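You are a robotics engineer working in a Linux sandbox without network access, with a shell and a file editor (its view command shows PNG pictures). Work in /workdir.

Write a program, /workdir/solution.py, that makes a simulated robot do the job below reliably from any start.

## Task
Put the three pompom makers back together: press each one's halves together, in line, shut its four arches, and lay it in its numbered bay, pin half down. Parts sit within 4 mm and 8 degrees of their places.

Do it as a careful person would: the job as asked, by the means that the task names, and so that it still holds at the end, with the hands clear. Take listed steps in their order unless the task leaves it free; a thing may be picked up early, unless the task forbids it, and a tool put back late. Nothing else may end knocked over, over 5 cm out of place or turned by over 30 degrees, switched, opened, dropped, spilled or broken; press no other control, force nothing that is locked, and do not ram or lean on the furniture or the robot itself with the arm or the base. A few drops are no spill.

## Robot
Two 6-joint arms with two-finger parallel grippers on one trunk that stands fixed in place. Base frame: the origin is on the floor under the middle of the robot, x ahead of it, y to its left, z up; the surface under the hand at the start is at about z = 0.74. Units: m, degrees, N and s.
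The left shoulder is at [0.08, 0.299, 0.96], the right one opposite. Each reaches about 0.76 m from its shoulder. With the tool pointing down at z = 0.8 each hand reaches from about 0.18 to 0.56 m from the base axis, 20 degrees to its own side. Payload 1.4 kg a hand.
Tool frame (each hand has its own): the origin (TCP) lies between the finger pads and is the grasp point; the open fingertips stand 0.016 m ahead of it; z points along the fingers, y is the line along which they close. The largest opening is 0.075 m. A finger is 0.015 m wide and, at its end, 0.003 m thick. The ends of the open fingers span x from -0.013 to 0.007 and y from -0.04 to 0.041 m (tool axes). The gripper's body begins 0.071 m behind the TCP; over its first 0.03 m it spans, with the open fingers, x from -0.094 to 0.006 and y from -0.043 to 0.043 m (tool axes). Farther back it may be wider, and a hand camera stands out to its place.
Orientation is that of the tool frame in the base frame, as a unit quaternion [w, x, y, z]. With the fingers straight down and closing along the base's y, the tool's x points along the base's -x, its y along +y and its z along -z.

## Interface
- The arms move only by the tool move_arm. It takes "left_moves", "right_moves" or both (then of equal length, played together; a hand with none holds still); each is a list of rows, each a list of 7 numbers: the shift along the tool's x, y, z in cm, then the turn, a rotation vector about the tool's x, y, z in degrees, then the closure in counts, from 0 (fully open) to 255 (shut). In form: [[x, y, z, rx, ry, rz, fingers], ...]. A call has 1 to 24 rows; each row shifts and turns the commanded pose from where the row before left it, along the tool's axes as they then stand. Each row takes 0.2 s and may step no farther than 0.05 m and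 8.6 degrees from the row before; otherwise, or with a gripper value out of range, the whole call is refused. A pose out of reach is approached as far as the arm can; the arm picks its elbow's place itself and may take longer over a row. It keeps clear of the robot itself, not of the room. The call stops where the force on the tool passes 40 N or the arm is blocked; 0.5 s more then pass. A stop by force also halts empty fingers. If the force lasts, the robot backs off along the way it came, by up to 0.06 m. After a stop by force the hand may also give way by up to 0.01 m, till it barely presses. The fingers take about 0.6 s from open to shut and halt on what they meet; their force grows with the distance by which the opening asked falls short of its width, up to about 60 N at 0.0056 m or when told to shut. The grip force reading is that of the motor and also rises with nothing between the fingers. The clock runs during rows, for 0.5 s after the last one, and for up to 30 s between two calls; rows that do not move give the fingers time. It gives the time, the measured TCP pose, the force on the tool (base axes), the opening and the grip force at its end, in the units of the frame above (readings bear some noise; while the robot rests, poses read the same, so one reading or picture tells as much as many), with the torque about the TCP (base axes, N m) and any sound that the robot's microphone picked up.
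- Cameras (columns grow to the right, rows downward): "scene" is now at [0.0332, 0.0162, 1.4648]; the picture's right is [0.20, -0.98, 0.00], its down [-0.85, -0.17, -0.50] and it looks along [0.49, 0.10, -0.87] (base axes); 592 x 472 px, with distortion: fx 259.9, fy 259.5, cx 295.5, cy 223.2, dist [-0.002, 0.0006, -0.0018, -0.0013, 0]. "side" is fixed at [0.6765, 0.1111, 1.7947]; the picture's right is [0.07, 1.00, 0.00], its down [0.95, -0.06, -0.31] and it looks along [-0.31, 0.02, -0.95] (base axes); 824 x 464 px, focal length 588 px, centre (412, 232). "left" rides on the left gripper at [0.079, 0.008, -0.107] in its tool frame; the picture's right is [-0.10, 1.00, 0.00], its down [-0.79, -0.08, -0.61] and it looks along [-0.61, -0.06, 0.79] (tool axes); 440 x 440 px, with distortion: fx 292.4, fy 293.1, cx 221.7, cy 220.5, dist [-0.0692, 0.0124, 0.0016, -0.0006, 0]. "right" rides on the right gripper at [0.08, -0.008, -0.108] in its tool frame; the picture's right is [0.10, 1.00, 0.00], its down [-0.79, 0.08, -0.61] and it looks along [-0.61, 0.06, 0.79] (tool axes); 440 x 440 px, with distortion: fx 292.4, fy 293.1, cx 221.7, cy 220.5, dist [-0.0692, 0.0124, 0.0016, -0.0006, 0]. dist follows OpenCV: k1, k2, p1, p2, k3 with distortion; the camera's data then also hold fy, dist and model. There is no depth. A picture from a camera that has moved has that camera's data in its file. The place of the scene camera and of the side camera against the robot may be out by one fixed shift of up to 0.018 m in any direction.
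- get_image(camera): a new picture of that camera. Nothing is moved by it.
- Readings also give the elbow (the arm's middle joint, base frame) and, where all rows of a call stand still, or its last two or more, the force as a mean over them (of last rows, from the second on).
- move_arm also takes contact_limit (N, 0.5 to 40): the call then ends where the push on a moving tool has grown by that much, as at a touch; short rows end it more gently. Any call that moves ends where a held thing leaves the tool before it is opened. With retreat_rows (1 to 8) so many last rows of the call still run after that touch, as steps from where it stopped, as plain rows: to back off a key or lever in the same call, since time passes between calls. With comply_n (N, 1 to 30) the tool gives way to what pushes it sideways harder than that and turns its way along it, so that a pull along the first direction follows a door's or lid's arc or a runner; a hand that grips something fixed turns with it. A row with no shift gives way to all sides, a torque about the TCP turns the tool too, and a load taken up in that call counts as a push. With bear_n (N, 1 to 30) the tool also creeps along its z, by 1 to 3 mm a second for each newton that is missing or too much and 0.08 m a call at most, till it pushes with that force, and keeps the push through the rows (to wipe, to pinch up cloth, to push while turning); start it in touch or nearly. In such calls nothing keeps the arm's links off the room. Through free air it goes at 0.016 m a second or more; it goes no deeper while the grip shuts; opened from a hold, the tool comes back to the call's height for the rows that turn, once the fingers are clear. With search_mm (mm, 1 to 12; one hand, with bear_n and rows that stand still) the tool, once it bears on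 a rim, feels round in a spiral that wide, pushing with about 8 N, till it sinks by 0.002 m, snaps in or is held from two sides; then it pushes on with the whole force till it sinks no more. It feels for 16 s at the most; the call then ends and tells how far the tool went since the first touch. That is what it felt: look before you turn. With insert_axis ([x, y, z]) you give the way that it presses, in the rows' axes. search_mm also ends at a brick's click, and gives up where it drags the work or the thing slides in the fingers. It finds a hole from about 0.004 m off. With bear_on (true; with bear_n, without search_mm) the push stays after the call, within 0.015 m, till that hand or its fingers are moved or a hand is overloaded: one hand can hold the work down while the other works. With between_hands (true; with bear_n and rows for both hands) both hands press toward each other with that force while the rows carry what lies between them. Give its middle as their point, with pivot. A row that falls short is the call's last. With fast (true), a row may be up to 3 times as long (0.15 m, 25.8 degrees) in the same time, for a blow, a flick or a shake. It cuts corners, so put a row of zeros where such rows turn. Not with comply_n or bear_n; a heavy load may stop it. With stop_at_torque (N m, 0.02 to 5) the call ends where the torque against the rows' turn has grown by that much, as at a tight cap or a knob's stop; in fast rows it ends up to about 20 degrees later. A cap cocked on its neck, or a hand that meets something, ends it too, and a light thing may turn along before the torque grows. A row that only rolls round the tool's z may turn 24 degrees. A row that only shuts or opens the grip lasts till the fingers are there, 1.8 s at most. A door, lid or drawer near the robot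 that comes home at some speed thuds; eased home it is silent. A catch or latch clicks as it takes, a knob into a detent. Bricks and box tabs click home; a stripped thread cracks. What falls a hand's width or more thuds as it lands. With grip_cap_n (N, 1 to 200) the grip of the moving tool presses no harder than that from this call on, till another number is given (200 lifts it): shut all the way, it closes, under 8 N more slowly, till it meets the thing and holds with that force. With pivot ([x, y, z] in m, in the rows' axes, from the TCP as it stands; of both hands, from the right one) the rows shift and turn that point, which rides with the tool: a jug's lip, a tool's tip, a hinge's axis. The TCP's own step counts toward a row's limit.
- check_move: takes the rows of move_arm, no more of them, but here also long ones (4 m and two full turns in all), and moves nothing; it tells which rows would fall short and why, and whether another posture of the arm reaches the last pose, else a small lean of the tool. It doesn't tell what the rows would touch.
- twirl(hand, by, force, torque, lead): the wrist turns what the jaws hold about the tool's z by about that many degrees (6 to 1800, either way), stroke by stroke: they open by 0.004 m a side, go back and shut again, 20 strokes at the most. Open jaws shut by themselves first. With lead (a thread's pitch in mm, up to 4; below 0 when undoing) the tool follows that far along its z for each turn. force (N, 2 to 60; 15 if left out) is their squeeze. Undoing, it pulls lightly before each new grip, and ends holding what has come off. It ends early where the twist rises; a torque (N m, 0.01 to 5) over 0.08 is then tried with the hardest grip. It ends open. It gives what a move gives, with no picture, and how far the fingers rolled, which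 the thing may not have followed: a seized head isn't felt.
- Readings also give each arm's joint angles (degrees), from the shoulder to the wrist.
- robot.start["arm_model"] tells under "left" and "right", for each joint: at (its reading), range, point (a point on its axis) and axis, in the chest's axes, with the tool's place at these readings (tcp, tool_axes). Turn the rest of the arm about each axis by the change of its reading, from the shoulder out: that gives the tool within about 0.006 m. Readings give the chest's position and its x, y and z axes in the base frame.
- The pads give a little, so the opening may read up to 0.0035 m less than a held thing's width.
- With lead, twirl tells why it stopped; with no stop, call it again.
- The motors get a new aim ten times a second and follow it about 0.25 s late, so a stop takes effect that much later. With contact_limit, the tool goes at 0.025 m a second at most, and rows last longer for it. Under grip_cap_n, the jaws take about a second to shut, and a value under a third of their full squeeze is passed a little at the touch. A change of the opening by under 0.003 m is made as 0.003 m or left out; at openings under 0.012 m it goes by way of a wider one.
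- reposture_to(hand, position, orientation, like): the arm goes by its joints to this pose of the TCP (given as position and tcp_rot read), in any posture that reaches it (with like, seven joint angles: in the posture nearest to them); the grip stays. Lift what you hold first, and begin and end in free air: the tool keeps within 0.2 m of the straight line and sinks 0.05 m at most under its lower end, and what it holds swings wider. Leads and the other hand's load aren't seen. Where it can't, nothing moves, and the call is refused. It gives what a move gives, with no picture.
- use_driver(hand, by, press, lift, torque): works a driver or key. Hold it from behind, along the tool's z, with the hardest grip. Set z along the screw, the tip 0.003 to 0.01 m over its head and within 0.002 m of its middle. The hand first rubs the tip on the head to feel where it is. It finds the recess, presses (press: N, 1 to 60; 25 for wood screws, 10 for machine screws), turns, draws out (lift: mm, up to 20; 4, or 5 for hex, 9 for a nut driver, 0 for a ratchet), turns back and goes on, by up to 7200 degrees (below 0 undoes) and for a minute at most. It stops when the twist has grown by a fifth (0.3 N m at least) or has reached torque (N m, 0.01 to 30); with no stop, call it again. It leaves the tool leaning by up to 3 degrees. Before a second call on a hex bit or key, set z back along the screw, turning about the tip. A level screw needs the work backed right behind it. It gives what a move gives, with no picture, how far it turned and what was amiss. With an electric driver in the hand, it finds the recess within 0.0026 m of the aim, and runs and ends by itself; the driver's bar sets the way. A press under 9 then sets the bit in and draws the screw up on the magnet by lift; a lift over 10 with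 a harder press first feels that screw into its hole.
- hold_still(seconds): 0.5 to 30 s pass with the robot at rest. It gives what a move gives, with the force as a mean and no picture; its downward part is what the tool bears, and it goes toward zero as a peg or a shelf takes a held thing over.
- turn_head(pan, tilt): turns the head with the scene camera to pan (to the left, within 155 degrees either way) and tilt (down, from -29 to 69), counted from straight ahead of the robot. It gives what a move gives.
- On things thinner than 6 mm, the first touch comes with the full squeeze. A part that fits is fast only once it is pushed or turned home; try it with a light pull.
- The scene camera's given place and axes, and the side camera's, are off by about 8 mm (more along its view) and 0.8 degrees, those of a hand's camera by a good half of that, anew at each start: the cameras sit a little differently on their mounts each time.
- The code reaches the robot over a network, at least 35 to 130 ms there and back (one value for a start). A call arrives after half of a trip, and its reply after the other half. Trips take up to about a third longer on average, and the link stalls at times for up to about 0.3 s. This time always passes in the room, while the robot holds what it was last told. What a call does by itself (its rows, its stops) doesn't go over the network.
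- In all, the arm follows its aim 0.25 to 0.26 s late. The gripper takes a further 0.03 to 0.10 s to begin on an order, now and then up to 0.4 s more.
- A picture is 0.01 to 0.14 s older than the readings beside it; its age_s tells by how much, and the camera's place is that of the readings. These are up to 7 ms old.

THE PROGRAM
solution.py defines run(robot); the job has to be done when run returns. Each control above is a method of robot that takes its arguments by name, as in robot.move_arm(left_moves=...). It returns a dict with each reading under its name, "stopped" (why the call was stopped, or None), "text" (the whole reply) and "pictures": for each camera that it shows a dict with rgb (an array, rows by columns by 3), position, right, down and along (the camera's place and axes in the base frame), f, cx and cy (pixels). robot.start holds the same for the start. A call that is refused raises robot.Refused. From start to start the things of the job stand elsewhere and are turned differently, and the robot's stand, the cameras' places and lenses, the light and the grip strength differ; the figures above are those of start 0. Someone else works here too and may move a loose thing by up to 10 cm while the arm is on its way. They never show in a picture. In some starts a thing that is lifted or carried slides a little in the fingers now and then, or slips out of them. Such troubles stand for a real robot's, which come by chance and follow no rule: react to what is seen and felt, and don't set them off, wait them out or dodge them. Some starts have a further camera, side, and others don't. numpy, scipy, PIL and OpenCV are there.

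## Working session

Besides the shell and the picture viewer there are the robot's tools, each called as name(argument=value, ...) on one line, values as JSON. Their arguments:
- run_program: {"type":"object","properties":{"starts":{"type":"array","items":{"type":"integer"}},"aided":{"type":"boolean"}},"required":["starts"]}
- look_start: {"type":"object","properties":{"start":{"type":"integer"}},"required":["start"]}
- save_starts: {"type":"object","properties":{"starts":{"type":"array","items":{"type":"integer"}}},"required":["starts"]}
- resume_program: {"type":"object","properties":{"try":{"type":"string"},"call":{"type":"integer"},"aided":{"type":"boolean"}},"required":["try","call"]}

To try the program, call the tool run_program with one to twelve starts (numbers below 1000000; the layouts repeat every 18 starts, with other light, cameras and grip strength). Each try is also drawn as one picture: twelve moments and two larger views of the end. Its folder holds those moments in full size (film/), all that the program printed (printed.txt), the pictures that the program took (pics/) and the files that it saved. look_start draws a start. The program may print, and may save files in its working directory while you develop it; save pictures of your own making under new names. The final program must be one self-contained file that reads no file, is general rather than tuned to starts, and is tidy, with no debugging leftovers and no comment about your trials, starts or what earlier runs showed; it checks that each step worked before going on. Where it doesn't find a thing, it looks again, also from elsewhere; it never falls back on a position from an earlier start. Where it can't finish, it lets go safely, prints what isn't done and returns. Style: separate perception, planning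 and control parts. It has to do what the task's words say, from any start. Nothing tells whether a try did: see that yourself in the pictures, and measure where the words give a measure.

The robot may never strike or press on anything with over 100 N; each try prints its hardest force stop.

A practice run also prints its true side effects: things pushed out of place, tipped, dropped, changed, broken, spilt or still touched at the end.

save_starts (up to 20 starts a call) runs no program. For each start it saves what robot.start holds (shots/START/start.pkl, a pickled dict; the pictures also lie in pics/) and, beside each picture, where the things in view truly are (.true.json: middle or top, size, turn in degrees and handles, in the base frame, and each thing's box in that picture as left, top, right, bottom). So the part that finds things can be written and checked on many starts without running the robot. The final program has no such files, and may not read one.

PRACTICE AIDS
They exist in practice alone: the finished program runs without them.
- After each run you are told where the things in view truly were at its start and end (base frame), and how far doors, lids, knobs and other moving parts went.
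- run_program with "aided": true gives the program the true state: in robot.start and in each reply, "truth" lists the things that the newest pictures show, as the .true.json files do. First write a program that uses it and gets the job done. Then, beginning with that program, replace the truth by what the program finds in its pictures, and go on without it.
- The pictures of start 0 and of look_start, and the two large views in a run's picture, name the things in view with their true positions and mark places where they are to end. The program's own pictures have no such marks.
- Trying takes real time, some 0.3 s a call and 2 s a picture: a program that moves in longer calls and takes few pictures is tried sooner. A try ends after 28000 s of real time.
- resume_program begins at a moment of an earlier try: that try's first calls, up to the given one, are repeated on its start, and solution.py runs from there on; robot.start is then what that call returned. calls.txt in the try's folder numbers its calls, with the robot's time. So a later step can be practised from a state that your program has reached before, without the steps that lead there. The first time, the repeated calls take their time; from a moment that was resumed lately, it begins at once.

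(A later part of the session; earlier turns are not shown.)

```bash
cd /workdir; cat src/5_control.py; cat dev/lg.sh dev/sm.sh dev/wrapper.py
```

```text
# =============================================================================================
# Control: one arm with its gripper and camera
# =============================================================================================

SIDES = {"left": 1, "right": -1}
OWN_GRIPPER = np.r_[box_corners((7,), (-100, 100), (-47, -80)), box_corners((-40,), (-100, 100), (-77, -80))]
FINGER_HULL = np.r_[box_corners((-5.5, 8.5), (0, 2.5), (16,)), box_corners((-52, 11), (0, 19), (-50,))]
BODY_HULLS = (np.r_[box_corners((-52, 11), (-25, 25), (-50,)), box_corners((-95, 11), (-50, 50), (-71, -200))],
              box_corners((0, 100), (-30, 30), (-90, -140)))


def finger_hulls(gap):
    return [(FINGER_HULL + (0, gap / 2, 0)) * (1, side, 1) for side in (1, -1)]


class HandView(View):
    """A picture of a hand's camera, with the hand's own body and the other hand left out."""

    def __init__(self, hand, picture):
        super().__init__(picture, hand.arm.camera(hand.joints))
        self.arm, self.joints, self.gap = hand.arm, hand.joints, hand.gap
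        self.hide(apply(hand.pose, OWN_GRIPPER))
        for hull in finger_hulls(hand.gap):
            self.hide(apply(hand.pose, hull), self.clear_of_fingers)
        for hull in (*finger_hulls(hand.partner.gap), *BODY_HULLS):
            self.hide(apply(hand.partner.pose, hull))
        self.follow_calibration()

    def follow_calibration(self):
        self.camera = self.arm.camera(self.joints)
        self.fingers = [Body(finger_mesh(self.gap), self.arm.tool(self.joints))]


@dataclass
class Load:
    """A part in the fingers: its body in the tool frame, its width, and a pose of the tool at which it can be put down."""
    name: tuple
    body: Body
    width: float
    rest: np.ndarray


class Hand:
    """Brings the tool to true poses in spite of soft joints and friction."""

    FRICTION = np.array([0.27, 0.7, 0.43, 0.4, 0.33, 0.42]) * DEG       # how far each joint trails its command
    STIFFNESS = np.array([80, 80, 80, 10, 10, 10])                      # N m per radian
    STILL = 0.05 * DEG
    NUDGING = [2, 3, 4]                                                 # joints with short levers

    def __init__(self, robot, side):
        self.robot, self.side, self.sign = robot, side, SIDES[side]
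        self.arm = ArmModel(robot.start, side)
        self.joints, self.lead = self.arm.rest, np.zeros(6)             # the command is joints + lead
        self.closure, self.heard, self.load, self.partner = 0, "", None, None
        self.home = shift(0.23, 0.46 * self.sign, 0.95) @ tool_down(0.6 * self.sign)
        self._read(robot.start)

    @property
    def pose(self):
        return self.arm.tool(self.joints)

    @property
    def parked(self):
        return distance(self.pose, self.home) < 0.06

    @property
    def carried(self):
        return self.load.body.at(self.pose @ self.load.body.pose)

    def holding_at(self, place):
        """The tool pose that has the load at this place."""
        return place @ inverse(self.load.body.pose)

    def _read(self, reply):
        """Takes the joint readings, refined by the position reading."""
        def reading(name):
            return np.array(reply[f"{self.side}_{name}"])

        joints = reading("joint angles")[MOVING_JOINTS] * DEG
        tool, rates = self.arm.forward(joints, False)
        joints += np.linalg.pinv(rates[:3]) @ (reading("position") - tool[:3, 3])
        self.lead, self.joints = self.lead - (joints - self.joints), joints
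        self.gap = float(reading("finger_gap"))

    def _in_rows(self, commands):
        """The commands, with more in between where a step is too long for one row."""
        rows = [self.joints + self.lead]
        for command in commands:
            step = difference(*self.arm.tool(np.array([rows[-1], command]), False))
            count = int(max(np.linalg.norm(step[:3]) / 0.045, np.linalg.norm(step[3:]) / (8 * DEG))) + 1
            rows += list(np.linspace(rows[-1], command, count + 1)[1:])
        return rows[1:]

    def _send(self, commands, **options):
        """Commands these joint angles, row by row."""
        commands = self._in_rows(commands)
        for first in range(0, len(commands), 24):
            part = np.array([self.joints + self.lead, *commands[first:first + 24]])
            poses = self.arm.tool(part, False)
            steps = np.linalg.inv(poses[:-1]) @ poses[1:]
            rows = [[*row, self.closure] for row in np.c_[steps[:, :3, 3] * 100, rotation_vector(steps) / DEG].tolist()]
            try:
                reply = self.robot.move_arm(**{self.side + "_moves": rows}, **options)
            except self.robot.Refused as refusal:
                raise Setback(f"the {self.side} hand's move was refused: {refusal}") from refusal
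            self.lead = part[-1] - self.joints
            self._read(reply)
            self.partner._read(reply)
            self.heard = reply["text"].partition("heard:")[2].partition("\n")[0]
            fell_short = f"{self.side} hand out of reach" in reply["text"] and np.ptp(part, axis=0).max() > 2 * DEG
            trouble = reply["stopped"] or fell_short and "out of reach"
            if trouble:
                self.lead = np.zeros(6)
            if reply["stopped"]:
                self.partner.lead = np.zeros(6)
            if self.load and self.gap < self.load.width - 4 * MM:
                self.load, trouble = None, "the part slipped out"
            if trouble:
                raise Setback(f"the {self.side} hand was stopped: {trouble}")

    def _track(self, goals, step):
        """Joint angles along straight lines through the goals."""
        track, here = [self.joints], self.pose
        for goal in goals:
            change = difference(here, goal)
            count = int(max(np.linalg.norm(change[:3]) / step, np.linalg.norm(change[3:]) / (6 * DEG))) + 1
            for share in np.arange(1, count + 1) / count:
                track.append(self.arm.reach(displaced(here, change * share), track[-1]))
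            here = goal
        return track

    def _unwinding(self):
        """Commands that take the strain out of joints that press on something."""
        wound = self.lead - np.clip(self.lead, -2 * self.FRICTION, 2 * self.FRICTION)
        return [self.joints + self.lead - wound * share for share in (0.5, 1) if wound.any()]

    def _drive(self, track, touching=False):
        """Follows the track, leading each joint that has to move by its friction."""
        lead, commands, anchor = np.clip(self.lead, -self.FRICTION / 2, self.FRICTION / 2), [], track[0]
        for joints in track[1:]:
            moving = np.abs(joints - anchor) > self.STILL
            lead = np.where(moving, self.FRICTION * np.clip((joints - anchor) / (2 * self.STILL), -1, 1), lead)
            anchor = np.where(moving, joints, anchor)
            commands.append(joints + lead)
        self._send(self._unwinding() + commands)
        if not touching:
            trust = np.interp(np.abs(self.joints - track[0]) / DEG, (0.1, 0.2, 2, 10), (0, 0.3, 0.3, 0.8))
            self.lead = np.clip(self.lead + trust * (lead - self.lead), -1.25 * self.FRICTION, 1.25 * self.FRICTION)

    def move(self, *goals, step=0.02, touching=False):
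        """Moves along straight lines; touching says that the tool may end up held back by something."""
        self._drive(self._track(goals, step), touching)

    def rise(self, height):
        """Goes straight up by this much, but back along the fingers where the arm would have to stretch too far."""
        track, count = [self.joints], int(height / 0.01) + 1
        for _ in range(count if height > 0 else 0):
            here, step = self.arm.tool(track[-1]), height / count
            goals = np.array([raised(here, step), here @ shift(z=step / here[2, 2])])
            (up, back), reached = self.arm.solve(goals, [track[-1]] * 2)
            track.append(up if reached[0] and up[ELBOW] > LEAST_BEND + 3 * DEG else back)
        self._drive(track)

    def nudge(self, goal, within=1 * MM, slack=1.0, tries=4):
        """Corrects a small error of position, as far as small turns of the joints can; in height, slack times as much will do."""
        weight = np.array([1, 1, 1 / slack])
        for _ in range(tries):
            tool, rates = self.arm.forward(self.joints)
            error, rates = (goal - tool)[:3, 3] * weight, rates[:3, self.NUDGING] * weight[:, None]
            turns = np.linalg.solve(rates.T @ rates + 0.04 ** 2 * np.eye(3), rates.T @ error)
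            if np.linalg.norm(rates @ turns) < within:
                return
            self._drive([self.joints, self.joints + 0.9 * turns @ np.eye(6)[self.NUDGING]])

    def go(self, goal):
        """Swings through free air to a pose, the tool's point on a straight line where the arm allows."""
        start, target = self.pose, self.arm.reach(goal)
        count = int(max(distance(start, goal) / 0.03, np.abs(target - self.joints).sum() / (9 * DEG),
                        np.linalg.norm(difference(start, goal)[3:]) / (5 * DEG))) + 1
        shares = np.r_[np.arange(count), count - 0.5, count - 0.15, count][:, None] / count
        between = self.joints + (target - self.joints) * shares
        poses = self.arm.tool(between)
        poses[:, :3, 3] = start[:3, 3] + (goal - start)[:3, 3] * shares
        straight, reached = self.arm.solve(poses, between)
        self._drive(straight if reached.all() else between)

    def park(self):
        if not self.parked:
            self.go(self.home)

    def bear_down(self, force, point=(0, 0, TIP), rows=4):
        """Winds the soft joints up so that this point of the tool bears down on what it touches."""
        tool, rates = self.arm.forward(self.joints)
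        lead = rates.T @ np.r_[0, 0, -force, np.cross(tool[:3, :3] @ point, (0, 0, -force))] / self.STIFFNESS
        self._send([self.joints + self.lead + (lead - self.lead) * share for share in np.arange(1, rows + 1) / rows])

    def open(self, gap=MAX_GAP):
        closure, self.load = round(255 * (1 - min(gap / MAX_GAP, 1))), None
        if closure != self.closure:
            self._send(self._unwinding())
            self.closure = closure
            self._send([self.joints + self.lead])

    def shut(self, force):
        if self.closure != 255:
            self.closure = 255
            self._send([self.joints + self.lead] * 3, grip_cap_n=force)

    def view(self):
        return HandView(self, self.robot.get_image(camera=self.side)["pictures"][self.side])
#!/bin/bash
# lg.sh run from to [width]
awk -v a=$2 -v b=$3 '{n=substr($1,2)+0} n>=a && n<=b' /workdir/runs/$1/log.txt | grep -v -E "holder True|BENCH" | sed -E 's/ t=[0-9]+//; s/\([0-9.]+s\) //; s/ ; [^>]*->/ ; .. ->/' | cut -c1-${4:-210}
#!/bin/bash
# sm.sh RUNPREFIX [width]: the main events of each try
for d in /workdir/runs/$1*; do echo "== ${d##*/} $(tail -1 $d/printed.txt)"; grep -E '!!!|JOINED|SHUT|SEATED|Traceback|Error' $d/log.txt | grep -v "lies shut" | sed -E 's/ t=[0-9]+//; s/\([0-9.]+s\) //; s/Looking again, because //; s/-0\.0/0/g; s/\.0\b//g; s/ +/ /g; s/SEATED ([0-9]+) \[[^]]*\]/SEATED \1/' | grep -v -E 'JOINED [0-9]+ \[|SHUT [0-9]+ \[' | cut -c1-${2:-130}; done
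import sys; sys.path.insert(0,'/workdir/dev')
from full import run
```

```bash
cd /workdir; dev/lg.sh 037_start158 76 96 260
```

```text
#77  lies False 0.00[-2.9 -0.6 -4.4 | -0.4 0.6 1.3] [ 0.   -0.67  1.    1.  ]
#78  load r m38 0.80[0.3 0.3 0.0 | 1.5 -1.2 -0.2] gap 26.5 err [-0.83  7.43  0.6 ] 2 tt3
#86  locate r m38 0.83[-0.4 0.6 -0.1 | -0.8 1.3 0.4] -> (443.6,-25.5,15.8 yaw 125.8 tilt 0.5) [168. 167. 166. 171.] lm1 chi 0.8/0.0 err [-6.08  8.84 -0.15] 3 tt0
#86 JOINED 38 [0.   0.33 1.   1.  ]
#87  shut r gap 9.4
#90  locate r m38 FAILED 0.03[24.3 33.4 -5.1 | -5.9 8.0 13.1] ; .. -> (443.6,-25.5,15.8 yaw -54.2 tilt 0.5) [167. 168. 171. 166.] -- err [ 13.58  46.84 -59.15] -66 tt43
#90 SHUT 38 FAILED [173.6, 168.3, 162.6, 171.1]
#90 !!! Looking again, because the 38 mm maker is not where it was.
```

```bash
cd /workdir; cat src/6_plan.py; cat src/7_scene.py
```

```text
# =============================================================================================
# Planning: grips, ways and places to work
# =============================================================================================

FROM_PADS = shift(-1.5 * MM, 0, -9.5 * MM)      # the TCP, from where the pads grip
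FROM_TIPS = shift(-1.5 * MM, 0, -TIP)
FAR_LOOK, HUB_LOOK, NEAR_LOOK, JUST_SHORT = (shift(z=-back * MM) for back in (90, 60, 35, 12))
HUB_TOP = shift(z=17 * MM)
STAND_FRONT, STAND_TOP = 0.15, 0.835
BULKS = np.array([(0, 0, 16, 48), (0, 0, -80, 64), (80, 0, -107, 50)]) * MM      # balls around the hand: x, y, z, radius
SWEEP_START, SWEEP_END = 218 * DEG, -9 * DEG
SWEPT_END = {"right": 0, "left": 1}
BENCH_YAW, BENCH_SPAN = -55 * DEG, 0.22
DETOUR = 1.5                                    # cost of setting a thing down once more


@dataclass(frozen=True)
class Hold:
    """A way to grip a part: the pads' height on it, its width there, and the cost of each heading."""
    height: float
    width: float
    opening: float
    force: float
    headings: dict

    def clearance(self, grips, body):
        """How far the closing fingers stay from the bits of the part that stand out beyond its gripped width."""
        points = thinned(body.at(np.eye(4)).faces().reshape(-1, 3), 2.5 * MM)
        x, y, z = np.moveaxis(apply_all(np.linalg.inv(grips), points[points[:, 2] > self.height - 8 * MM]), -1, 0)
        outside = np.maximum(z - TIP, np.maximum(x - 9 * MM, 0.82 * (-5.25 * MM - x) - 0.57 * (TIP - z)))
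        return np.where((np.abs(y) > self.width / 2 + 2.5 * MM) & (np.abs(y) < self.opening / 2 + 8 * MM), outside, 1).min(1)

    def grips(self, body, pitch_weight):
        """Tool poses in the part's frame, with their costs."""
        headings = np.unique([*self.headings, *np.negative([*self.headings])])
        options = list(product(headings, (0, 180), (-20, -10, 0, 10, 20, 28, 35, 40, 45)))
        grips = np.array([shift(z=self.height) @ tool_down((heading + flip) * DEG, pitch * DEG) @ FROM_PADS
                          for heading, flip, pitch in options])
        heading, _, pitch = np.array(options).T
        grazing = 3 * ramp(pitch, 20, 45) ** 2 + 5 * ramp(self.clearance(grips, body), 6 * MM, 0) ** 2
        return grips, pitch_weight * (pitch / 30) ** 2 + grazing + [self.headings[angle] for angle in np.abs(heading)]


def hold_for(name, body):
    """A pin half is taken by its boss, a shut maker by its upper ring, all else by the disc on top."""
    size, kind = name
    if kind == "pin":
        return Hold(-3.5 * MM, 8.3 * MM, 26 * MM, 25, dict.fromkeys(range(0, 81, 20), 0))
    if kind == "maker" and is_shut(body):
        return Hold(6.5 * MM, size * MM, (size + 15) * MM, 30, {0: 0, 15: 0, 28: 0.1, 38: 0.25})
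    return Hold(14.5 * MM, disc_width(size) - 1.6 * MM, disc_width(size) + 16 * MM, 40, {0: 0.3, 15: 0, 30: 0.1})


def is_shut(body):
    """Whether all arches are at their catches or home."""
    return np.abs(body.angles).max() < 18 * DEG


def sweep_point(size, side, angle):
    """Where the fingertips push, in the maker's frame, when that hand's arches stand at this angle; they come in on a spiral."""
    hinge = turn(z=SWEPT_END[side] * np.pi) @ shift(hinge_reach(size), 0, -8 * MM) @ turn(z=angle)
    crown = np.array([-hinge_reach(size), -(size / 2 + 3) * MM, 0])
    return pose(apply(hinge, crown * (1 + 13 * MM * ramp(angle, WIDE_OPEN, SWEEP_START) / np.linalg.norm(crown))))


def sweep_zone(size):
    """Points, in the maker's frame, over which arches and fingertips pass."""
    reach = hinge_reach(size)
    arches = polar(np.linspace(0.2, 1, 6)[:, None] * (2 * reach + 11 * MM), np.linspace(180, 355, 24) * DEG)
    fingers = polar(np.linspace(0.5, 1, 3)[:, None] * (np.hypot(reach, size / 2 * MM) + 24 * MM), np.linspace(0, 90, 9) * DEG)
    one_end = at_height(np.r_[arches.reshape(-1, 2), fingers.reshape(-1, 2)] + (reach, 0), 0)
    return np.r_[one_end, -one_end]


def thinned(points, spacing):
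    return points[np.unique(np.rint(points / spacing), axis=0, return_index=True)[1]]


def footprint(body):
    return thinned(body.at(np.eye(4)).faces().reshape(-1, 3) * (1, 1, 0), 7 * MM)


def wireframe(corners, spacing):
    shares = np.linspace(0, 1, 12)[:, None, None, None]
    return thinned((corners[:, None] * shares + corners * (1 - shares)).reshape(-1, 3), spacing)


@lru_cache(None)
def hand_points(gap):
    """Points on the parts of the fingers and of the gripper that can come near the board."""
    fingers = np.concatenate([wireframe(hull, 7 * MM) for hull in finger_hulls(gap)])
    body = np.concatenate([wireframe(hull[hull[:, 2] > -0.1], 22 * MM) for hull in BODY_HULLS])
    return fingers[fingers[:, 2] > -20 * MM], body


def strain(arm, tools):
    """Cost of having the tool at each pose; infinite out of reach and at the robot's stand."""
    flat = tools.reshape(-1, 4, 4)
    seeds, cost = arm.posture(flat), np.full(len(flat), np.inf)
    wrists = np.linalg.norm(flat[:, :2, 3] - 0.2 * flat[:, :2, 2] - arm.points[0, :2], axis=1)
    likely = np.flatnonzero((np.abs(seeds[:, 5]) < 135 * DEG) & (wrists < 0.62))
    joints, reached = arm.solve(flat[likely], seeds[likely], 1e-3, 9)
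    as_read, ease = arm.tool(joints, False), arm.ease(joints)
    bulks = apply_all(as_read, BULKS[:, :3])
    spare = (np.hypot((bulks[..., 0] - STAND_FRONT).clip(0), (bulks[..., 2] - STAND_TOP).clip(0)) - BULKS[:, 3]).min(1)
    spare = np.minimum(spare, as_read[:, 0, 3] - 0.215)
    stretch = 2 * ramp(joints[:, ELBOW], 58 * DEG, 44 * DEG) ** 2 + 5 * ramp(joints[:, ELBOW], 48 * DEG, 39 * DEG) ** 2
    cost[likely] = np.where(reached & (spare > 0) & (ease > 3 * DEG) & (joints[:, ELBOW] > 38 * DEG),
                            2 * ramp(spare, 20 * MM, 0) ** 2 + 2 * ramp(ease, 12 * DEG, 3 * DEG) ** 2 + stretch, np.inf)
    return cost.reshape(tools.shape[:-2])


def ahead_of(tool, forward, leftward=0.0, up=0.0):
    """The tool pose shifted as seen along its heading."""
    return pose(apply(turn(z=heading_of(tool)), (forward, leftward, up))) @ tool


def outlook(hand, over, body):
    """A tool pose near this one from which the camera sees the body past the fingers and their load."""
    def bearings(points):
        return points[:, :2] / points[:, 2:].clip(0.01)

    shifts = np.array(list(product((-25, 0, 25), (-60, -40, 40, 60), (10, 30)))) * MM
    tools, to_camera = np.array([ahead_of(over, *step) for step in shifts]), inverse(hand.arm.mount())
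    load = thinned(hand.load.body.faces().reshape(-1, 3), 4 * MM)
    hanging = load - HALF_HEIGHT * hand.load.body.pose[:3, 2]
    screen = cKDTree(bearings(apply(to_camera, np.r_[load, hanging, hand_points(hand.gap)[0]])))
    points, costs = thinned(body.faces().reshape(-1, 3), 5 * MM), strain(hand.arm, tools) + np.linalg.norm(shifts, axis=1) / 0.05
    for index, tool in enumerate(tools):
        seen = bearings(apply(to_camera @ inverse(tool), points))
        costs[index] += 8 * np.mean((screen.query(seen)[0] < 0.04) | (np.abs(seen).max(1) > 0.72))
    return tools[np.argmin(costs)]


class Ground:
    """How far each point over the board is from each thing that lies there."""

    def __init__(self, board, things):
        self.board, self.low = board, board[:2, 3] - BOARD_HALF - 0.2
        self.shape = np.int32((BOARD_HALF + 0.2) * 2 / CELL)
        self.away, self.top = {}, {}
        for name, body in things.items():
            faces, edges = body.faces(), np.zeros(self.shape, np.uint8)
            cv2.polylines(edges, list(np.int32((faces[..., :2] - self.low)[..., ::-1] / CELL + 0.5)), True, 1)
            cv2.drawContours(edges, cv2.findContours(edges, cv2.RETR_EXTERNAL, cv2.CHAIN_APPROX_SIMPLE)[0], -1, 1, -1)
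            self.away[name], self.top[name] = cv2.distanceTransform(1 - edges, cv2.DIST_L2, 5) * CELL, faces[..., 2].max()

    def cells(self, points):
        cells = np.int32((points[..., :2] - self.low) / CELL + 0.5).clip(0, self.shape - 1)
        return cells[..., 0] * self.shape[1] + cells[..., 1]

    def rooms(self, points):
        """For each thing, how near each set of points comes to it, seen from above."""
        cells = self.cells(points)
        return {name: away.ravel()[cells].min(-1) for name, away in self.away.items()}

    def crowding(self, tools, gap, without):
        """Cost of how near a hand at each pose comes to things, to the board and to the card behind it."""
        fingers, body = (apply_all(tools, points) for points in hand_points(gap))
        points = np.concatenate([fingers, body], -2)
        cells, clear = self.cells(points), body[..., 2].min(-1) - BOARD_TOP - 5 * MM
        for name in set(self.away) - set(without):
            gaps = np.hypot(self.away[name].ravel()[cells], (points[..., 2] - self.top[name]).clip(0))
            clear = np.minimum(clear, gaps.min(-1))
        behind = points[..., 0] - 0.15 * (points[..., 2] - BOARD_TOP) - self.board[0, 3] - BOARD_HALF[0]
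        return 6 * ramp(clear, 12 * MM, 0) ** 2 + 4 * ramp(behind.max(-1), -20 * MM, 30 * MM) ** 2


@dataclass
class Transfer:
    """A hand takes a part with this grip and carries it through these poses, the last being where it is to lie."""
    cost: float
    hand: Hand = None
    hold: Hold = None
    grip: np.ndarray = None
    path: np.ndarray = None
    final: bool = True


@dataclass
class Bench:
    """A place at which a maker can be joined and shut, and what has to make room first."""
    cost: float
    place: np.ndarray = None
    blockers: tuple = ()


class Planner:
    """Weighs the options for the scene as it is now; whim adds chance, so that a retry goes another way."""

    def __init__(self, hands, board, things, whim):
        self.hands, self.board, self.things, self.whim = hands, board, things, whim
        self.ground = Ground(board, things)

    def _places(self, height, yaws, margin, spacing):
        xs, ys = (np.arange(-(half // step), half // step + 1) * step for half, step in zip(BOARD_HALF - margin, spacing))
        return np.array([level(*apply(self.board, (x, y, height)), yaw) for x, y, yaw in product(xs, ys, yaws)])

    def _edge_cost(self, places):
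        inside = (BOARD_HALF - np.abs(apply(inverse(self.board), places[:, :3, 3])[:, :2])).min(1)
        return np.where(inside > 0.03, ramp(inside, 0.08, 0.04) ** 2, np.inf)

    def _carry_path(self, name, start, goal, swing):
        """Level poses just high enough to pass over everything, from above the start down to the goal."""
        path = np.array([level(*(start[:3, 3] + (goal - start)[:3, 3] * share), yaw_of(start) + swing * share)
                         for share in np.linspace(0, 1, 5)])
        rooms = self.ground.rooms(apply_all(path, footprint(self.things[name])))
        tops = [self.ground.top[other] for other, room in rooms.items() if other != name and room.min() < 0.04]
        carried = path.copy()
        carried[:, 2, 3] = max([BOARD_TOP + 16 * MM] + tops) + 14 * MM + REST[name[1]]
        return np.r_[carried, path[-1:]]

    def transfer(self, name, start, goal, base=None):
        """The best way to carry a part in one go; base is the thing that it is put on or into."""
        hold, without = hold_for(name, self.things[name]), [name, base, *company(self.things, name)]
        grips, costs = hold.grips(self.things[name], 3.0 if base and base != HOLDER else 0.7)
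        costs = costs + self.ground.crowding(start @ grips, hold.opening, without)
        swing = wrap(yaw_of(goal) - yaw_of(start), np.pi)
        paths = [self._carry_path(name, start, goal, turned) for turned in (swing, swing - np.copysign(np.pi, swing))]
        best = Transfer(np.inf)
        for hand in self.hands:
            taking = costs + strain(hand.arm, np.array([start @ grips, start @ grips @ FAR_LOOK])).max(0)
            for path, turning in zip(paths, (abs(swing), np.pi - abs(swing))):
                able = np.flatnonzero(taking < best.cost)
                total = taking[able] + 0.15 * turning + self.whim(len(able)) + strain(hand.arm, path[-1] @ grips[able])
                able, total = able[total < best.cost], total[total < best.cost]
                total += self.ground.crowding(path[-1] @ grips[able], hold.opening, without)
                total += strain(hand.arm, path[:-1, None] @ grips[able]).max(0) / 2
                if total.min(initial=np.inf) < best.cost:
                    best = Transfer(total.min(), hand, hold, grips[able[total.argmin()]], path)
        return best

    def pinch(self, name):
        """The best way to squeeze both rings of a maker at once; from fingers that lean far, it could squirt out."""
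        hold, place = Hold(-3 * MM, name[0] * MM, (name[0] + 23) * MM, 30, {0: 0, 15: 0, 28: 0.6}), self.things[name].pose
        grips, costs = hold.grips(self.things[name], 2.0)
        costs = costs + self.ground.crowding(place @ grips, hold.opening, [name]) + self.whim(len(grips))
        best = Transfer(np.inf)
        for hand in self.hands:
            total = costs + 0.2 * hand.parked + strain(hand.arm, np.array([place @ grips, place @ grips @ FAR_LOOK])).max(0)
            if total.min() < best.cost:
                best = Transfer(total.min(), hand, hold, grips[total.argmin()])
        if not best.hand:
            raise Setback(f"the {title(name)} is out of reach")
        return best

    def free_spots(self, name, count, keep_free=None):
        """Handy places where a part can be set down, the best first."""
        body, side = self.things[name], {"pin": 1, "socket": -1, "maker": 0}[name[1]]
        places = self._places(REST[name[1]], np.arange(6) * 30 * DEG, 0.04, (0.025, 0.03))
        points = apply_all(places, footprint(body))
        room = np.min([room for other, room in self.ground.rooms(points).items() if other != name], 0)
        if keep_free is not None:
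            room = np.minimum(room, cKDTree(keep_free[:, :2]).query(points[..., :2], distance_upper_bound=0.05)[0].min(1) - 0.01)
        cost = np.linalg.norm(places[:, :2, 3] - (0.38, 0.24 * side), axis=1) / 0.1 + self._edge_cost(places)
        cost = cost + np.where(room > 8 * MM, 3 * ramp(room, 30 * MM, 8 * MM) ** 2, np.inf) + self.whim(len(places))
        return [places[index] for index in np.argsort(cost)[:count] if np.isfinite(cost[index])]

    def route(self, name, goal, base=None):
        """The next transfer toward a goal: to the goal itself, or to a spot from which a better grip can be had."""
        start = self.things[name].pose
        best = self.transfer(name, start, goal, base)
        least = best.cost
        for spot in self.free_spots(name, 24) if least > DETOUR + 0.5 else ():
            onward = self.transfer(name, spot, goal, base).cost + DETOUR
            if onward + 0.3 < least:
                first = self.transfer(name, start, spot)
                if onward + first.cost / 2 < least:
                    best, least = replace(first, final=False), onward + first.cost / 2
        if not np.isfinite(least):
            raise Setback(f"no way was found to carry the {title(name)}")
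< truncated lines 274-302 >
... self.hands)
        return min(regripped, self.transfer(socket, self.things[socket].pose, place, (size, "pin")).cost)

    def bench(self, size):
        """The best place to join and shut the maker of this size."""
        joined = (size, "maker") in self.things
        lower = (size, "maker" if joined else "pin")
        places = self._places(HALF_HEIGHT, np.array([-40, -55, -70, -85]) * DEG, 0.04, (0.0125, 0.025))
        places = np.r_[[levelled(self.things[lower].facing(BENCH_YAW).pose)], places[np.abs(places[:, 1, 3]) < BENCH_SPAN]]
        rooms = self.ground.rooms(apply_all(places, sweep_zone(size)))
        del rooms[lower]
        if not joined:
            rooms[size, "socket"] = self.ground.rooms(apply_all(places, footprint(self.things[lower])))[size, "socket"]
        fixed = [HOLDER, *company(self.things, HOLDER)]
        cost = self._edge_cost(places) + self.whim(len(places)) + DETOUR * (np.arange(len(places)) > 0)
        cost += 4 * (places[:, 1, 3] / BENCH_SPAN) ** 4 + 0.3 * ((yaw_of(places) - BENCH_YAW) / (20 * DEG)) ** 2
        for name, room in rooms.items():
            cost = cost + np.where(room > 8 * MM, ramp(room, 20 * MM, 8 * MM) ** 2, np.inf if name in fixed else DETOUR)
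        blockers = [tuple(name for name, room in rooms.items() if room[index] <= 8 * MM) for index in range(len(places))]
        benches = []
        for group in sorted(set(blockers), key=len):
            limit = min((bench.cost for bench in benches), default=np.inf) + DETOUR
            own = np.flatnonzero([others == group for others in blockers] & (cost < limit))
            if len(own):
                total = cost[own] + self._leans(size, places[own], [lower, (size, "socket"), *group])[0]
                benches += [Bench(total[index], places[own[index]], group) for index in np.argsort(total)[:40]]
        best = Bench(np.inf)
        for bench in sorted(benches, key=lambda bench: bench.cost)[:30]:
            if bench.cost < best.cost and not joined:
                bench.cost += self._joining_cost(size, bench.place)
            best = min(best, bench, key=lambda bench: bench.cost)
        return best

    def leans_at(self, size, place):
        """Each hand's lean for shutting a maker where it lies."""
        cost, leans = self._leans(size, place[None], [(size, "maker")])
        if not np.isfinite(cost[0]):
            raise Setback(f"the {title((size, 'maker'))} is out of one hand's reach")
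        return {side: lean[0] for side, lean in leans.items()}


def survey_pose(hand, board, outward, whim):
    """A tool pose from which the camera overlooks the board's depth, this far to the hand's side of its middle."""
    poses, costs = [], []
    sideways, heading = 0.04 * np.tanh(whim(1) - whim(1))[0], 0.4 * np.tanh(whim(1) - whim(1))[0]
    for pitch, height, short in product(np.arange(-10, 26, 5) * DEG, (0.34, 0.32, 0.3, 0.27, 0.24), np.arange(5) * 0.04):
        axes = tool_down(heading - hand.sign * short / 0.3, pitch)
        before = BOARD_HALF[0] + 0.045 + height * np.tan(pitch)
        camera = board[:3, 3] + (-before, hand.sign * (outward + short) + sideways, height)
        poses.append(pose(camera) @ axes @ pose(-hand.arm.mount()[:3, 3]))
        costs.append(((pitch - 5 * DEG) / (15 * DEG)) ** 2 + (0.34 - height + short) / 0.04)
    return poses[np.argmin(costs + strain(hand.arm, np.array(poses)))]


# =============================================================================================
# Perception: the scene as last seen
# =============================================================================================

FIRM = 0.003                    # freedom of an arch that nothing has touched


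def freedom_in_grip(body, slide=3 * MM):
    return freedom(body, slide, slide, slide / 0.05, slide / 0.05, FIRM)


def bay_offset(holder, maker, size):
    """Shift and turn of a maker from its place in the holder."""
    return difference(bay_pose(holder, size), maker.facing(yaw_of(holder)).pose)


def with_sighting(found, sighting):
    """The sightings by kind, with this one in place of those of its kind or at its place, if it is better than they."""
    own = sighting.name[1]
    rivals = [kind for kind, other in found.items() if kind == own or overlap(other.fit.body, sighting.fit.body)]
    if best_of([*map(found.get, rivals), sighting]) is not sighting:
        return found
    return {kind: other for kind, other in found.items() if kind not in rivals} | {own: sighting}


class Scene:
    """The board and the things on it; every sighting also improves the calibration."""

    def __init__(self, hands):
        self.board, self.things, self.joined = None, {}, set()
        self.calibration = Calibration(hand.arm for hand in hands)

    def see_fingers(self, hand):
        view = hand.view()
        guess = view.fingers.pop()
        fit, = fit_bodies(view, [guess], freedoms=[freedom(guess, 6 * MM, 6 * MM, 0.3 * DEG, 0.3 * DEG)])
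        self.calibration.see_fingers(hand.arm, apply(inverse(view.camera) @ fit.body.pose, (0, 0, TIP)))
        self.calibration.solve()

    def see_board(self, picture):
        score, board = find_board(View(picture, camera_pose(picture)))
        self.board = board if score > 0.25 else None

    def look(self, hand):
        view = hand.view()
        view.mark_board(self.board)
        return view

    def put(self, name, body):
        """Sets where a thing is; what lies in the holder goes along with it."""
        if name == HOLDER:
            for other in company(self.things, HOLDER) if HOLDER in self.things else ():
                inside = self.things[other]
                self.things[other] = inside.at(body.pose @ inverse(self.things[HOLDER].pose) @ inside.pose)
            body = Body(holder_mesh(), body.pose)
        self.things[name] = body

    def remove(self, name):
        self.calibration.forget(name)
        return self.things.pop(name, None)

    def note(self, *sightings):
        """Things that lie on the bare board tell how the camera truly stands."""
        in_camera = []
        for sighting in sightings:
            name, body = sighting.name, sighting.fit.body
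            self.put(name, body.facing(yaw_of(self.things[name].pose)) if name in self.things else body)
            in_camera.append(inverse(sighting.view.camera) @ self.things[name].pose)
        for sighting, seen in zip(sightings, in_camera):
            name, view = sighting.name, sighting.view
            if name == HOLDER or on_board(self.board, self.things[name].pose[:3, 3]) and not company(self.things, name):
                self.calibration.see_lying(view.arm, view.joints, name, seen, sighting.fit, BOARD_TOP + REST[name[1]])
        self.calibration.solve()
        for sighting, seen in zip(sightings, in_camera):
            sighting.view.follow_calibration()
            self.put(sighting.name, self.things[sighting.name].at(sighting.view.camera @ seen))

    def search_holder(self, view):
        top, known = TopView([view], self.board, 0.012), [laden_holder(self.things)] if HOLDER in self.things else []
        guesses = known + [Body(known[0].mesh if known else holder_mesh(), top.find_holder())]
        sighting = best_of(sight(top, HOLDER, guess, slide=0.03, rise=0.03) for guess in guesses)
        if sighting and sighting.fit.agreement > 0.6:
            self.note(sighting)
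            return True
        return False

    def search_parts(self, views):
        """Finds all parts anew in views of the whole board, the most striking colours first."""
        holder = self.things[HOLDER]
        taken, known = [], holder.faces()[np.isin(holder.mesh.material, list(LABEL.values()))]
        for size in reversed(SIZES):
            for view in views:
                view.follow_calibration()
            top = TopView(views, self.board, 0.026 if size in self.joined else 0.012, known)
            top.rule_out_behind(self.things[HOLDER].pose)
            found = self._search_size(top, size, taken)
            for kind in {"pin", "socket", "maker"} - set(found):
                self.remove((size, kind))
            self.note(*found.values())
            taken += [sighting.fit.body for sighting in found.values()]
            known = np.concatenate([known, *(sighting.fit.body.faces() for sighting in found.values())])
            if "maker" not in found and len(found) == 2:
                self.joined.discard(size)
            elif "maker" in found and size not in self.joined:
                self.split(size)

    def _search_size(self, top, size, taken):
        """A maker or its two halves: where they were, or else wherever they show."""
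        def complete():
            return any(all(kind in found and found[kind].fit.agreement > 0.8 for kind in kinds) for kinds in (("maker",), halves))

        halves, found = ("pin", "socket"), {}
        expected = ("maker",) if size in self.joined else halves
        if size in self.joined:
            in_its_bay = Body(part_mesh(size, "maker"), bay_pose(self.things[HOLDER].pose, size), np.zeros(4))
            self.things.setdefault((size, "maker"), in_its_bay)
        for name in {(size, kind) for kind in expected} & set(self.things):
            last = self.things[name]
            if HOLDER in company(self.things, name):
                sighting = sight(top, name, last, laden_holder(self.things, name),
                                 slide=3 * MM, rise=2 * MM, tilt=0.03, spin=0.05, swing=0.02)
                if sighting:
                    return {name[1]: sighting}
            else:
                guess = last.at(raised(last.pose, BOARD_TOP + REST[name[1]] - last.pose[2, 3]))
                if sighting := sight(top, name, guess, slide=0.01, rise=0.008, tilt=0.05, swing=0.05):
                    found[name[1]] = sighting
        for kinds, openings in ((expected, (0, WIDE_OPEN)), (("maker", *halves), ANY_OPENING)):
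            if not complete():
                for sighting in filter(None, islice(recognise_parts(top, size, kinds, openings, taken), 6)):
                    found = with_sighting(found, sighting)
                    if complete():
                        break
        if all(kind in found for kind in halves):
            return {kind: found[kind] for kind in halves}
        return {"maker": found["maker"]} if "maker" in found else found

    def split(self, size):
        """Counts a maker as two halves that only lie on each other."""
        maker = self.remove((size, "maker"))
        self.joined.discard(size)
        for kind, angles in zip(("pin", "socket"), maker.angles.reshape(2, 2)):
            self.things[size, kind] = Body(part_mesh(size, kind), maker.pose, angles)

    def _look_at(self, hand, name):
        """A view and the bodies that have to be fitted to see this thing, itself first; others in the holder are left out."""
        view, names = self.look(hand), [name] + company(self.things, name) * (name != HOLDER)
        for other in set(company(self.things, HOLDER)) - set(names) if HOLDER in names else ():
            in_front = view.silhouette(hand.carried.faces(), 9) if hand.load else 0
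            view.usable *= 1 - view.silhouette(self.things[other].faces(), 13) * (1 - in_front)
        return view, {name: self.things[name] for name in names}

    def locate(self, hand, name, reach=0.015, swing=0.05):
        """Measures a thing that should be within about this reach of where it was last seen."""
        view, group = self._look_at(hand, name)
        guesses, freedoms = list(group.values()), [freedom(body, reach, reach / 3, 0.04, swing=swing) for body in group.values()]
        if hand.load:
            guesses.append(hand.carried)
            freedoms.append(freedom_in_grip(hand.carried))
        fits = best_fits(view, guesses, freedoms, [WIDE_BY_COLOUR, NEAR_BY_SHADE] + [FAR_BY_COLOUR] * (len(group) == 1))
        if len(fits) == 1 and name != HOLDER:
            others = np.concatenate([body.faces() for other, body in self.things.items() if other != name])
            fits = [ColourEvidence(view, name[0], others).corrected(fits[0])]
        change = fits[0].body.change_from(guesses[0])
        if not convincing(fits[0], name) or np.linalg.norm(change[:2]) > 0.025 or abs(change[5]) > 20 * DEG:
            self.calibration.forget(name)
            raise Setback(f"the {title(name)} is not where it was")
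        if hand.load and convincing(fits[-1], hand.load.name):
            hand.load.body = fits[-1].body.at(inverse(hand.pose) @ fits[-1].body.pose)
        self.note(*reversed([Sighting(other, view, fit) for other, fit in zip(group, fits)]))
        return self.things[name]

    def see_load(self, hand):
        """Measures how the part sits in the fingers."""
        view, freedoms = self.look(hand), [freedom_in_grip(hand.carried, 5 * MM)]
        fit, = best_fits(view, [hand.carried], freedoms, (NEAR_BY_SHADE, NEAR_BY_COLOUR, WIDE_BY_COLOUR))
        if not convincing(fit, hand.load.name, tracked=True):
            raise Setback(f"the {title(hand.load.name)} is not in the fingers as it should be")
        hand.load.body = fit.body.at(inverse(hand.pose) @ fit.body.pose)

    def still_lies(self, hand, pin):
        """Whether the pin half shows on the board, beside where it would hang if it had come along with the socket half."""
        view, guess = self.look(hand), self.things[pin]
        view.usable *= view.clear_of_fingers * (1 - view.silhouette(joined(pin[0], guess, hand.carried).faces(), 9))
        try:
            fit, = fit_bodies(view, [guess], (), NEAR_BY_SHADE, [freedom(guess, 5 * MM, 2 * MM, 0.02, 0.05, FIRM)])
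        except Setback:
            return False
        return convincing(fit, pin)

    def see_over(self, hand, base):
        """Measures the load and the half-hidden thing close under it in one picture; gives the place of that thing."""
        (view, _), lower = self._look_at(hand, base), self.things[base].at(levelled(self.things[base].pose))

        def fit_both(stages, slide=0.3 * MM):
            freedoms = [freedom(lower, 3 * MM, 0.4 * MM, 0.005, 0.015, FIRM), freedom_in_grip(hand.carried, slide)]
            return fit_bodies(view, [lower, hand.carried], (), stages, freedoms)

        # In coarse pixels, the little that shows of the lower thing is easily mistaken for the shadow beside it.
        as_held = max(fit_both(CLOSE_BY_SHADE), fit_both(CLOSEST_BY_SHADE), key=lambda fits: fits[0].agreement)
        after_slide = fit_both(NEAR_BY_SHADE, 4 * MM)
        below, held = after_slide if any(a.agreement > b.agreement + 0.03 for a, b in zip(after_slide, as_held)) else as_held
        if not (convincing(below, base, tracked=True) and convincing(held, hand.load.name, tracked=True)):
            raise Setback(f"the {title(hand.load.name)} is not over the {title(base)}")
        hand.load.body = held.body.at(inverse(hand.pose) @ held.body.pose)
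        return levelled(below.body.pose)
```

```bash
cd /workdir; ls runs/037_start158 | head -20; cat dev/pv.py; sed -n 76,92p runs/037_start158/calls.txt | cut -c1-260
```

```text
_t.jpg
c001_see_fingers.pkl
c003_see_fingers.pkl
c008_search_holder.pkl
c010_search_holder.pkl
c017_search_holder.pkl
c019_search_holder.pkl
c023_search_parts.pkl
c026_locate.pkl
c028_locate.pkl
c039_see_load.pkl
c041_see_load.pkl
c048_locate.pkl
c053_locate.pkl
c055_locate.pkl
c063_see_load.pkl
c065_locate.pkl
c067_see_over.pkl
c072_see_over.pkl
c077_still_lies.pkl
"""pv.py RUN from to: contact sheet of a try's pictures."""
import json,glob,cv2,numpy as np,sys,os
os.chdir('/workdir/runs/'+sys.argv[1])
fs=sorted(glob.glob('pics/*_left.png')+glob.glob('pics/*_right.png'))
fs=[f for f in fs if int(sys.argv[2])<=int(f[5:8])<=int(sys.argv[3])]
ims=[]
for f in fs:
    j=json.load(open(f[:-3]+'json')); print(f[5:-4],np.round(j['position'],3),np.round(j['along'],2))
    im=cv2.resize(cv2.imread(f),(300,300),interpolation=cv2.INTER_AREA); cv2.putText(im,f[5:-4],(5,20),0,0.6,(0,255,255),2); ims.append(im)
while len(ims)%6: ims.append(0*ims[0])
cv2.imwrite('/workdir/tmp/v.jpg',np.vstack([np.hstack(ims[i:i+6]) for i in range(0,len(ims),6)]))
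76 143.3 s move_arm
77 143.3 s get_image
78 143.8 s get_image
79 145.9 s move_arm
80 147.1 s move_arm
81 148.6 s move_arm
82 149.4 s move_arm
83 150.3 s move_arm
84 152.3 s move_arm
85 153.3 s move_arm
86 153.3 s get_image
87 159.8 s move_arm
88 165.4 s move_arm
89 167.7 s move_arm
90 167.8 s get_image
91 171.8 s move_arm
92 172.5 s move_arm
```

```bash
cd /workdir; python dev/pv.py 037_start158 60 100; python - <<'E'
import json,glob
for n in (78,86,90):
    f=glob.glob(f'/workdir/runs/037_start158/pics/{n:03d}_*.json')
    print(f)
E
ls runs/037_start158 | grep -v -E '^[co][0-9]' ; grep -E '^#(8[0-9]|9[0-2]) ' runs/037_start158/log.txt | cut -c1-250
```

```text
066_right [ 0.555 -0.483  0.97 ] [-0.13  0.55 -0.83]
068_right [ 0.55  -0.477  0.92 ] [-0.12  0.49 -0.86]
078_right [ 0.554 -0.482  0.921] [-0.15  0.49 -0.86]
081_right [ 0.46  -0.123  0.938] [-0.41  0.25 -0.88]
083_right [ 0.498 -0.059  0.926] [-0.41  0.24 -0.88]
089_right [ 0.497 -0.06   0.919] [-0.41  0.22 -0.89]
095_right [ 0.457 -0.122  0.94 ] [-0.4   0.25 -0.88]
096_right [ 0.457 -0.122  0.939] [-0.4   0.25 -0.88]
['/workdir/runs/037_start158/pics/078_right.json']
[]
[]
_t.jpg
calls.txt
calls_full.txt
film
film.png
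j005.state
j094.state
j114.state
j134.state
j255.state
j293.state
j330.state
j453.state
j473.state
j493.state
j513.state
j681.state
j701.state
j721.state
j741.state
j761.state
j781.state
j801.state
j821.state
log.txt
pics
printed.txt
records.pkl
s023.jpg
s112.jpg
s132.jpg
s152.jpg
s273.jpg
s311.jpg
s348.jpg
s471.jpg
s491.jpg
s511.jpg
s531.jpg
s699.jpg
s719.jpg
s739.jpg
s759.jpg
s779.jpg
s799.jpg
s819.jpg
s839.jpg
solution.py
#86 t=153  locate r m38 (1.6s) 0.83[-0.4 0.6 -0.1 | -0.8 1.3 0.4] -> (443.6,-25.5,15.8 yaw 125.8 tilt 0.5) [168. 167. 166. 171.] lm1 chi 0.8/0.0 err [-6.08  8.84 -0.15] 3 tt0
#86 t=153 JOINED 38 (63.5s) [0.   0.33 1.   1.  ]
#87 t=160  shut r gap 9.4
#90 t=168  locate r m38 FAILED (2.9s) 0.03[24.3 33.4 -5.1 | -5.9 8.0 13.1] ; 0.00[0.7 63.6 -46.3 | 1.4 0.1 4.1] ; 0.03[33.4 39.4 -5.9 | -0.3 -4.1 5.2] -> (443.6,-25.5,15.8 yaw -54.2 tilt 0.5) [167. 168. 171. 166.] -- err [ 13.58  46.84 -59.15] -66 tt
#90 t=168 SHUT 38 FAILED (20.5s) [173.6, 168.3, 162.6, 171.1]
#90 t=168 !!! Looking again, because the 38 mm maker is not where it was.
```

View /workdir/tmp/v.jpg

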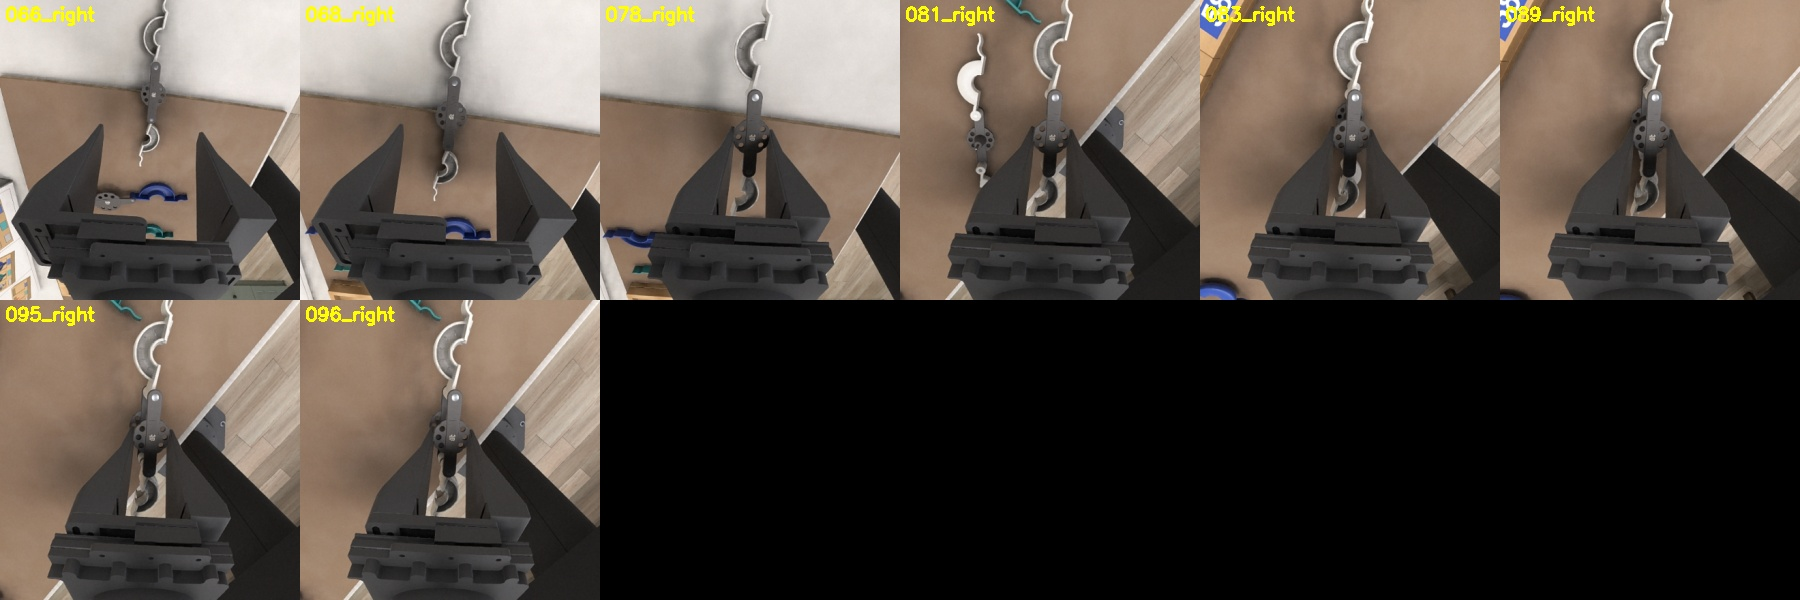

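```bash
cd /workdir; python dev/pv.py 037_start158 96 118; sed -n 82,90p runs/037_start158/calls_full.txt | cut -c1-900
```

```text
096_right [ 0.457 -0.122  0.939] [-0.4   0.25 -0.88]
105_right [ 0.496 -0.049  0.9  ] [-0.45  0.17 -0.88]
110_right [ 0.382 -0.176  0.901] [ 0.5   0.74 -0.46]
right_position: [0.2291, -0.4599, 0.9495]
right_tcp_rot: [-0.001, 0.295, 0.956, -0.001]
right_contact_force: [2.3, -1.0, 0.5]
right_torque: [0.02, 0.06, 0.03]
right_finger_gap: 0.075
right_grip_force: 0.1
right_joint angles: [-41.9, 1.5, 0.0, 110.1, 68.5, 90.1, -7.6]
right_elbow: [0.0801, -0.3182, 1.224]
left joints allow a turn about the tool's z of: [170.0, -70.0]
```

View /workdir/tmp/v.jpg

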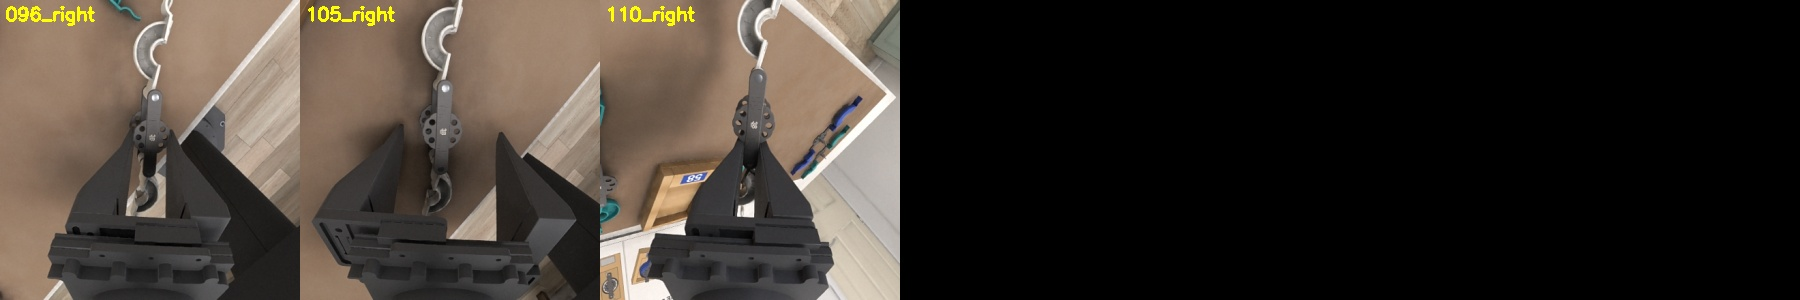

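```bash
cd /workdir; grep -n -E '^(7[89]|8[0-8]) ' runs/037_start158/calls_full.txt | cut -c1-200; head -c 1500 runs/037_start158/calls_full.txt
```

```text
#1 get_image {'camera': 'left'} stopped=None
   
#2 move_arm {'right_moves': 9} stopped=None
   clock: 3.1
left_position: [0.2381, 0.4951, 0.9659]
left_tcp_rot: [-0.002, -0.001, 1.0, 0.008]
left_contact_force: [0.5, 0.4, 0.0]
left_torque: [0.0, -0.02, -0.02]
left_finger_gap: 0.075
left_grip_force: 0.2
left_joint angles: [-40.9, 4.9, 0.0, 102.7, 71.9, 90.8, -40.8]
left_elbow: [0.092, 0.3281, 1.2229]
right_position: [0.2294, -0.46, 0.9497]
right_tcp_rot: [-0.001, 0.294, 0.956, -0.001]
right_contact_force: [2.6, 0.4, 0.7]
right_torque: [0.0, -0.01, 0.0]
right_finger_gap: 0.075
right_grip_force: 0.0
right_joint angles: [-41.9, 1.5, 0.0, 110.0, 68.6, 90.1, -7.7]
right_elbow: [0.0801, -0.3182, 1.224]
right joints allow a turn about the tool's z of: [130.0, -110.0]
chest position: [0.0001, -0.0001, 0.9601]
chest axes: [[1.0, 0.0, 0.0], [0.0, 1.0, 0.0], [0.0, 0.0, 1.0]]
head pan, tilt: [3.8, 48.4]
#3 get_image {'camera': 'right'} stopped=None
   
#4 turn_head {'pan': 0, 'tilt': 55} stopped=None
   clock: 4.7
left_position: [0.2381, 0.4951, 0.9659]
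left_tcp_rot: [-0.002, -0.001, 1.0, 0.008]
left_contact_force: [0.3, 0.4, -0.3]
left_torque: [0.0, -0.01, -0.04]
left_finger_gap: 0.075
left_grip_force: 0.1
left_joint angles: [-40.9, 4.9, 0.0, 102.7, 71.9, 90.8, -40.8]
left_elbow: [0.092, 0.3281, 1.2229]
right_position: [0.2294, -0.4599, 0.9495]
right_tcp_rot: [-0.001, 0.294, 0.956, -0.001]
right_contact_force: [3.0, 0.0, 0.5]
right_torque: [-0.05, 0.06, 0.05]
right_finger_gap: 0.075
right
```

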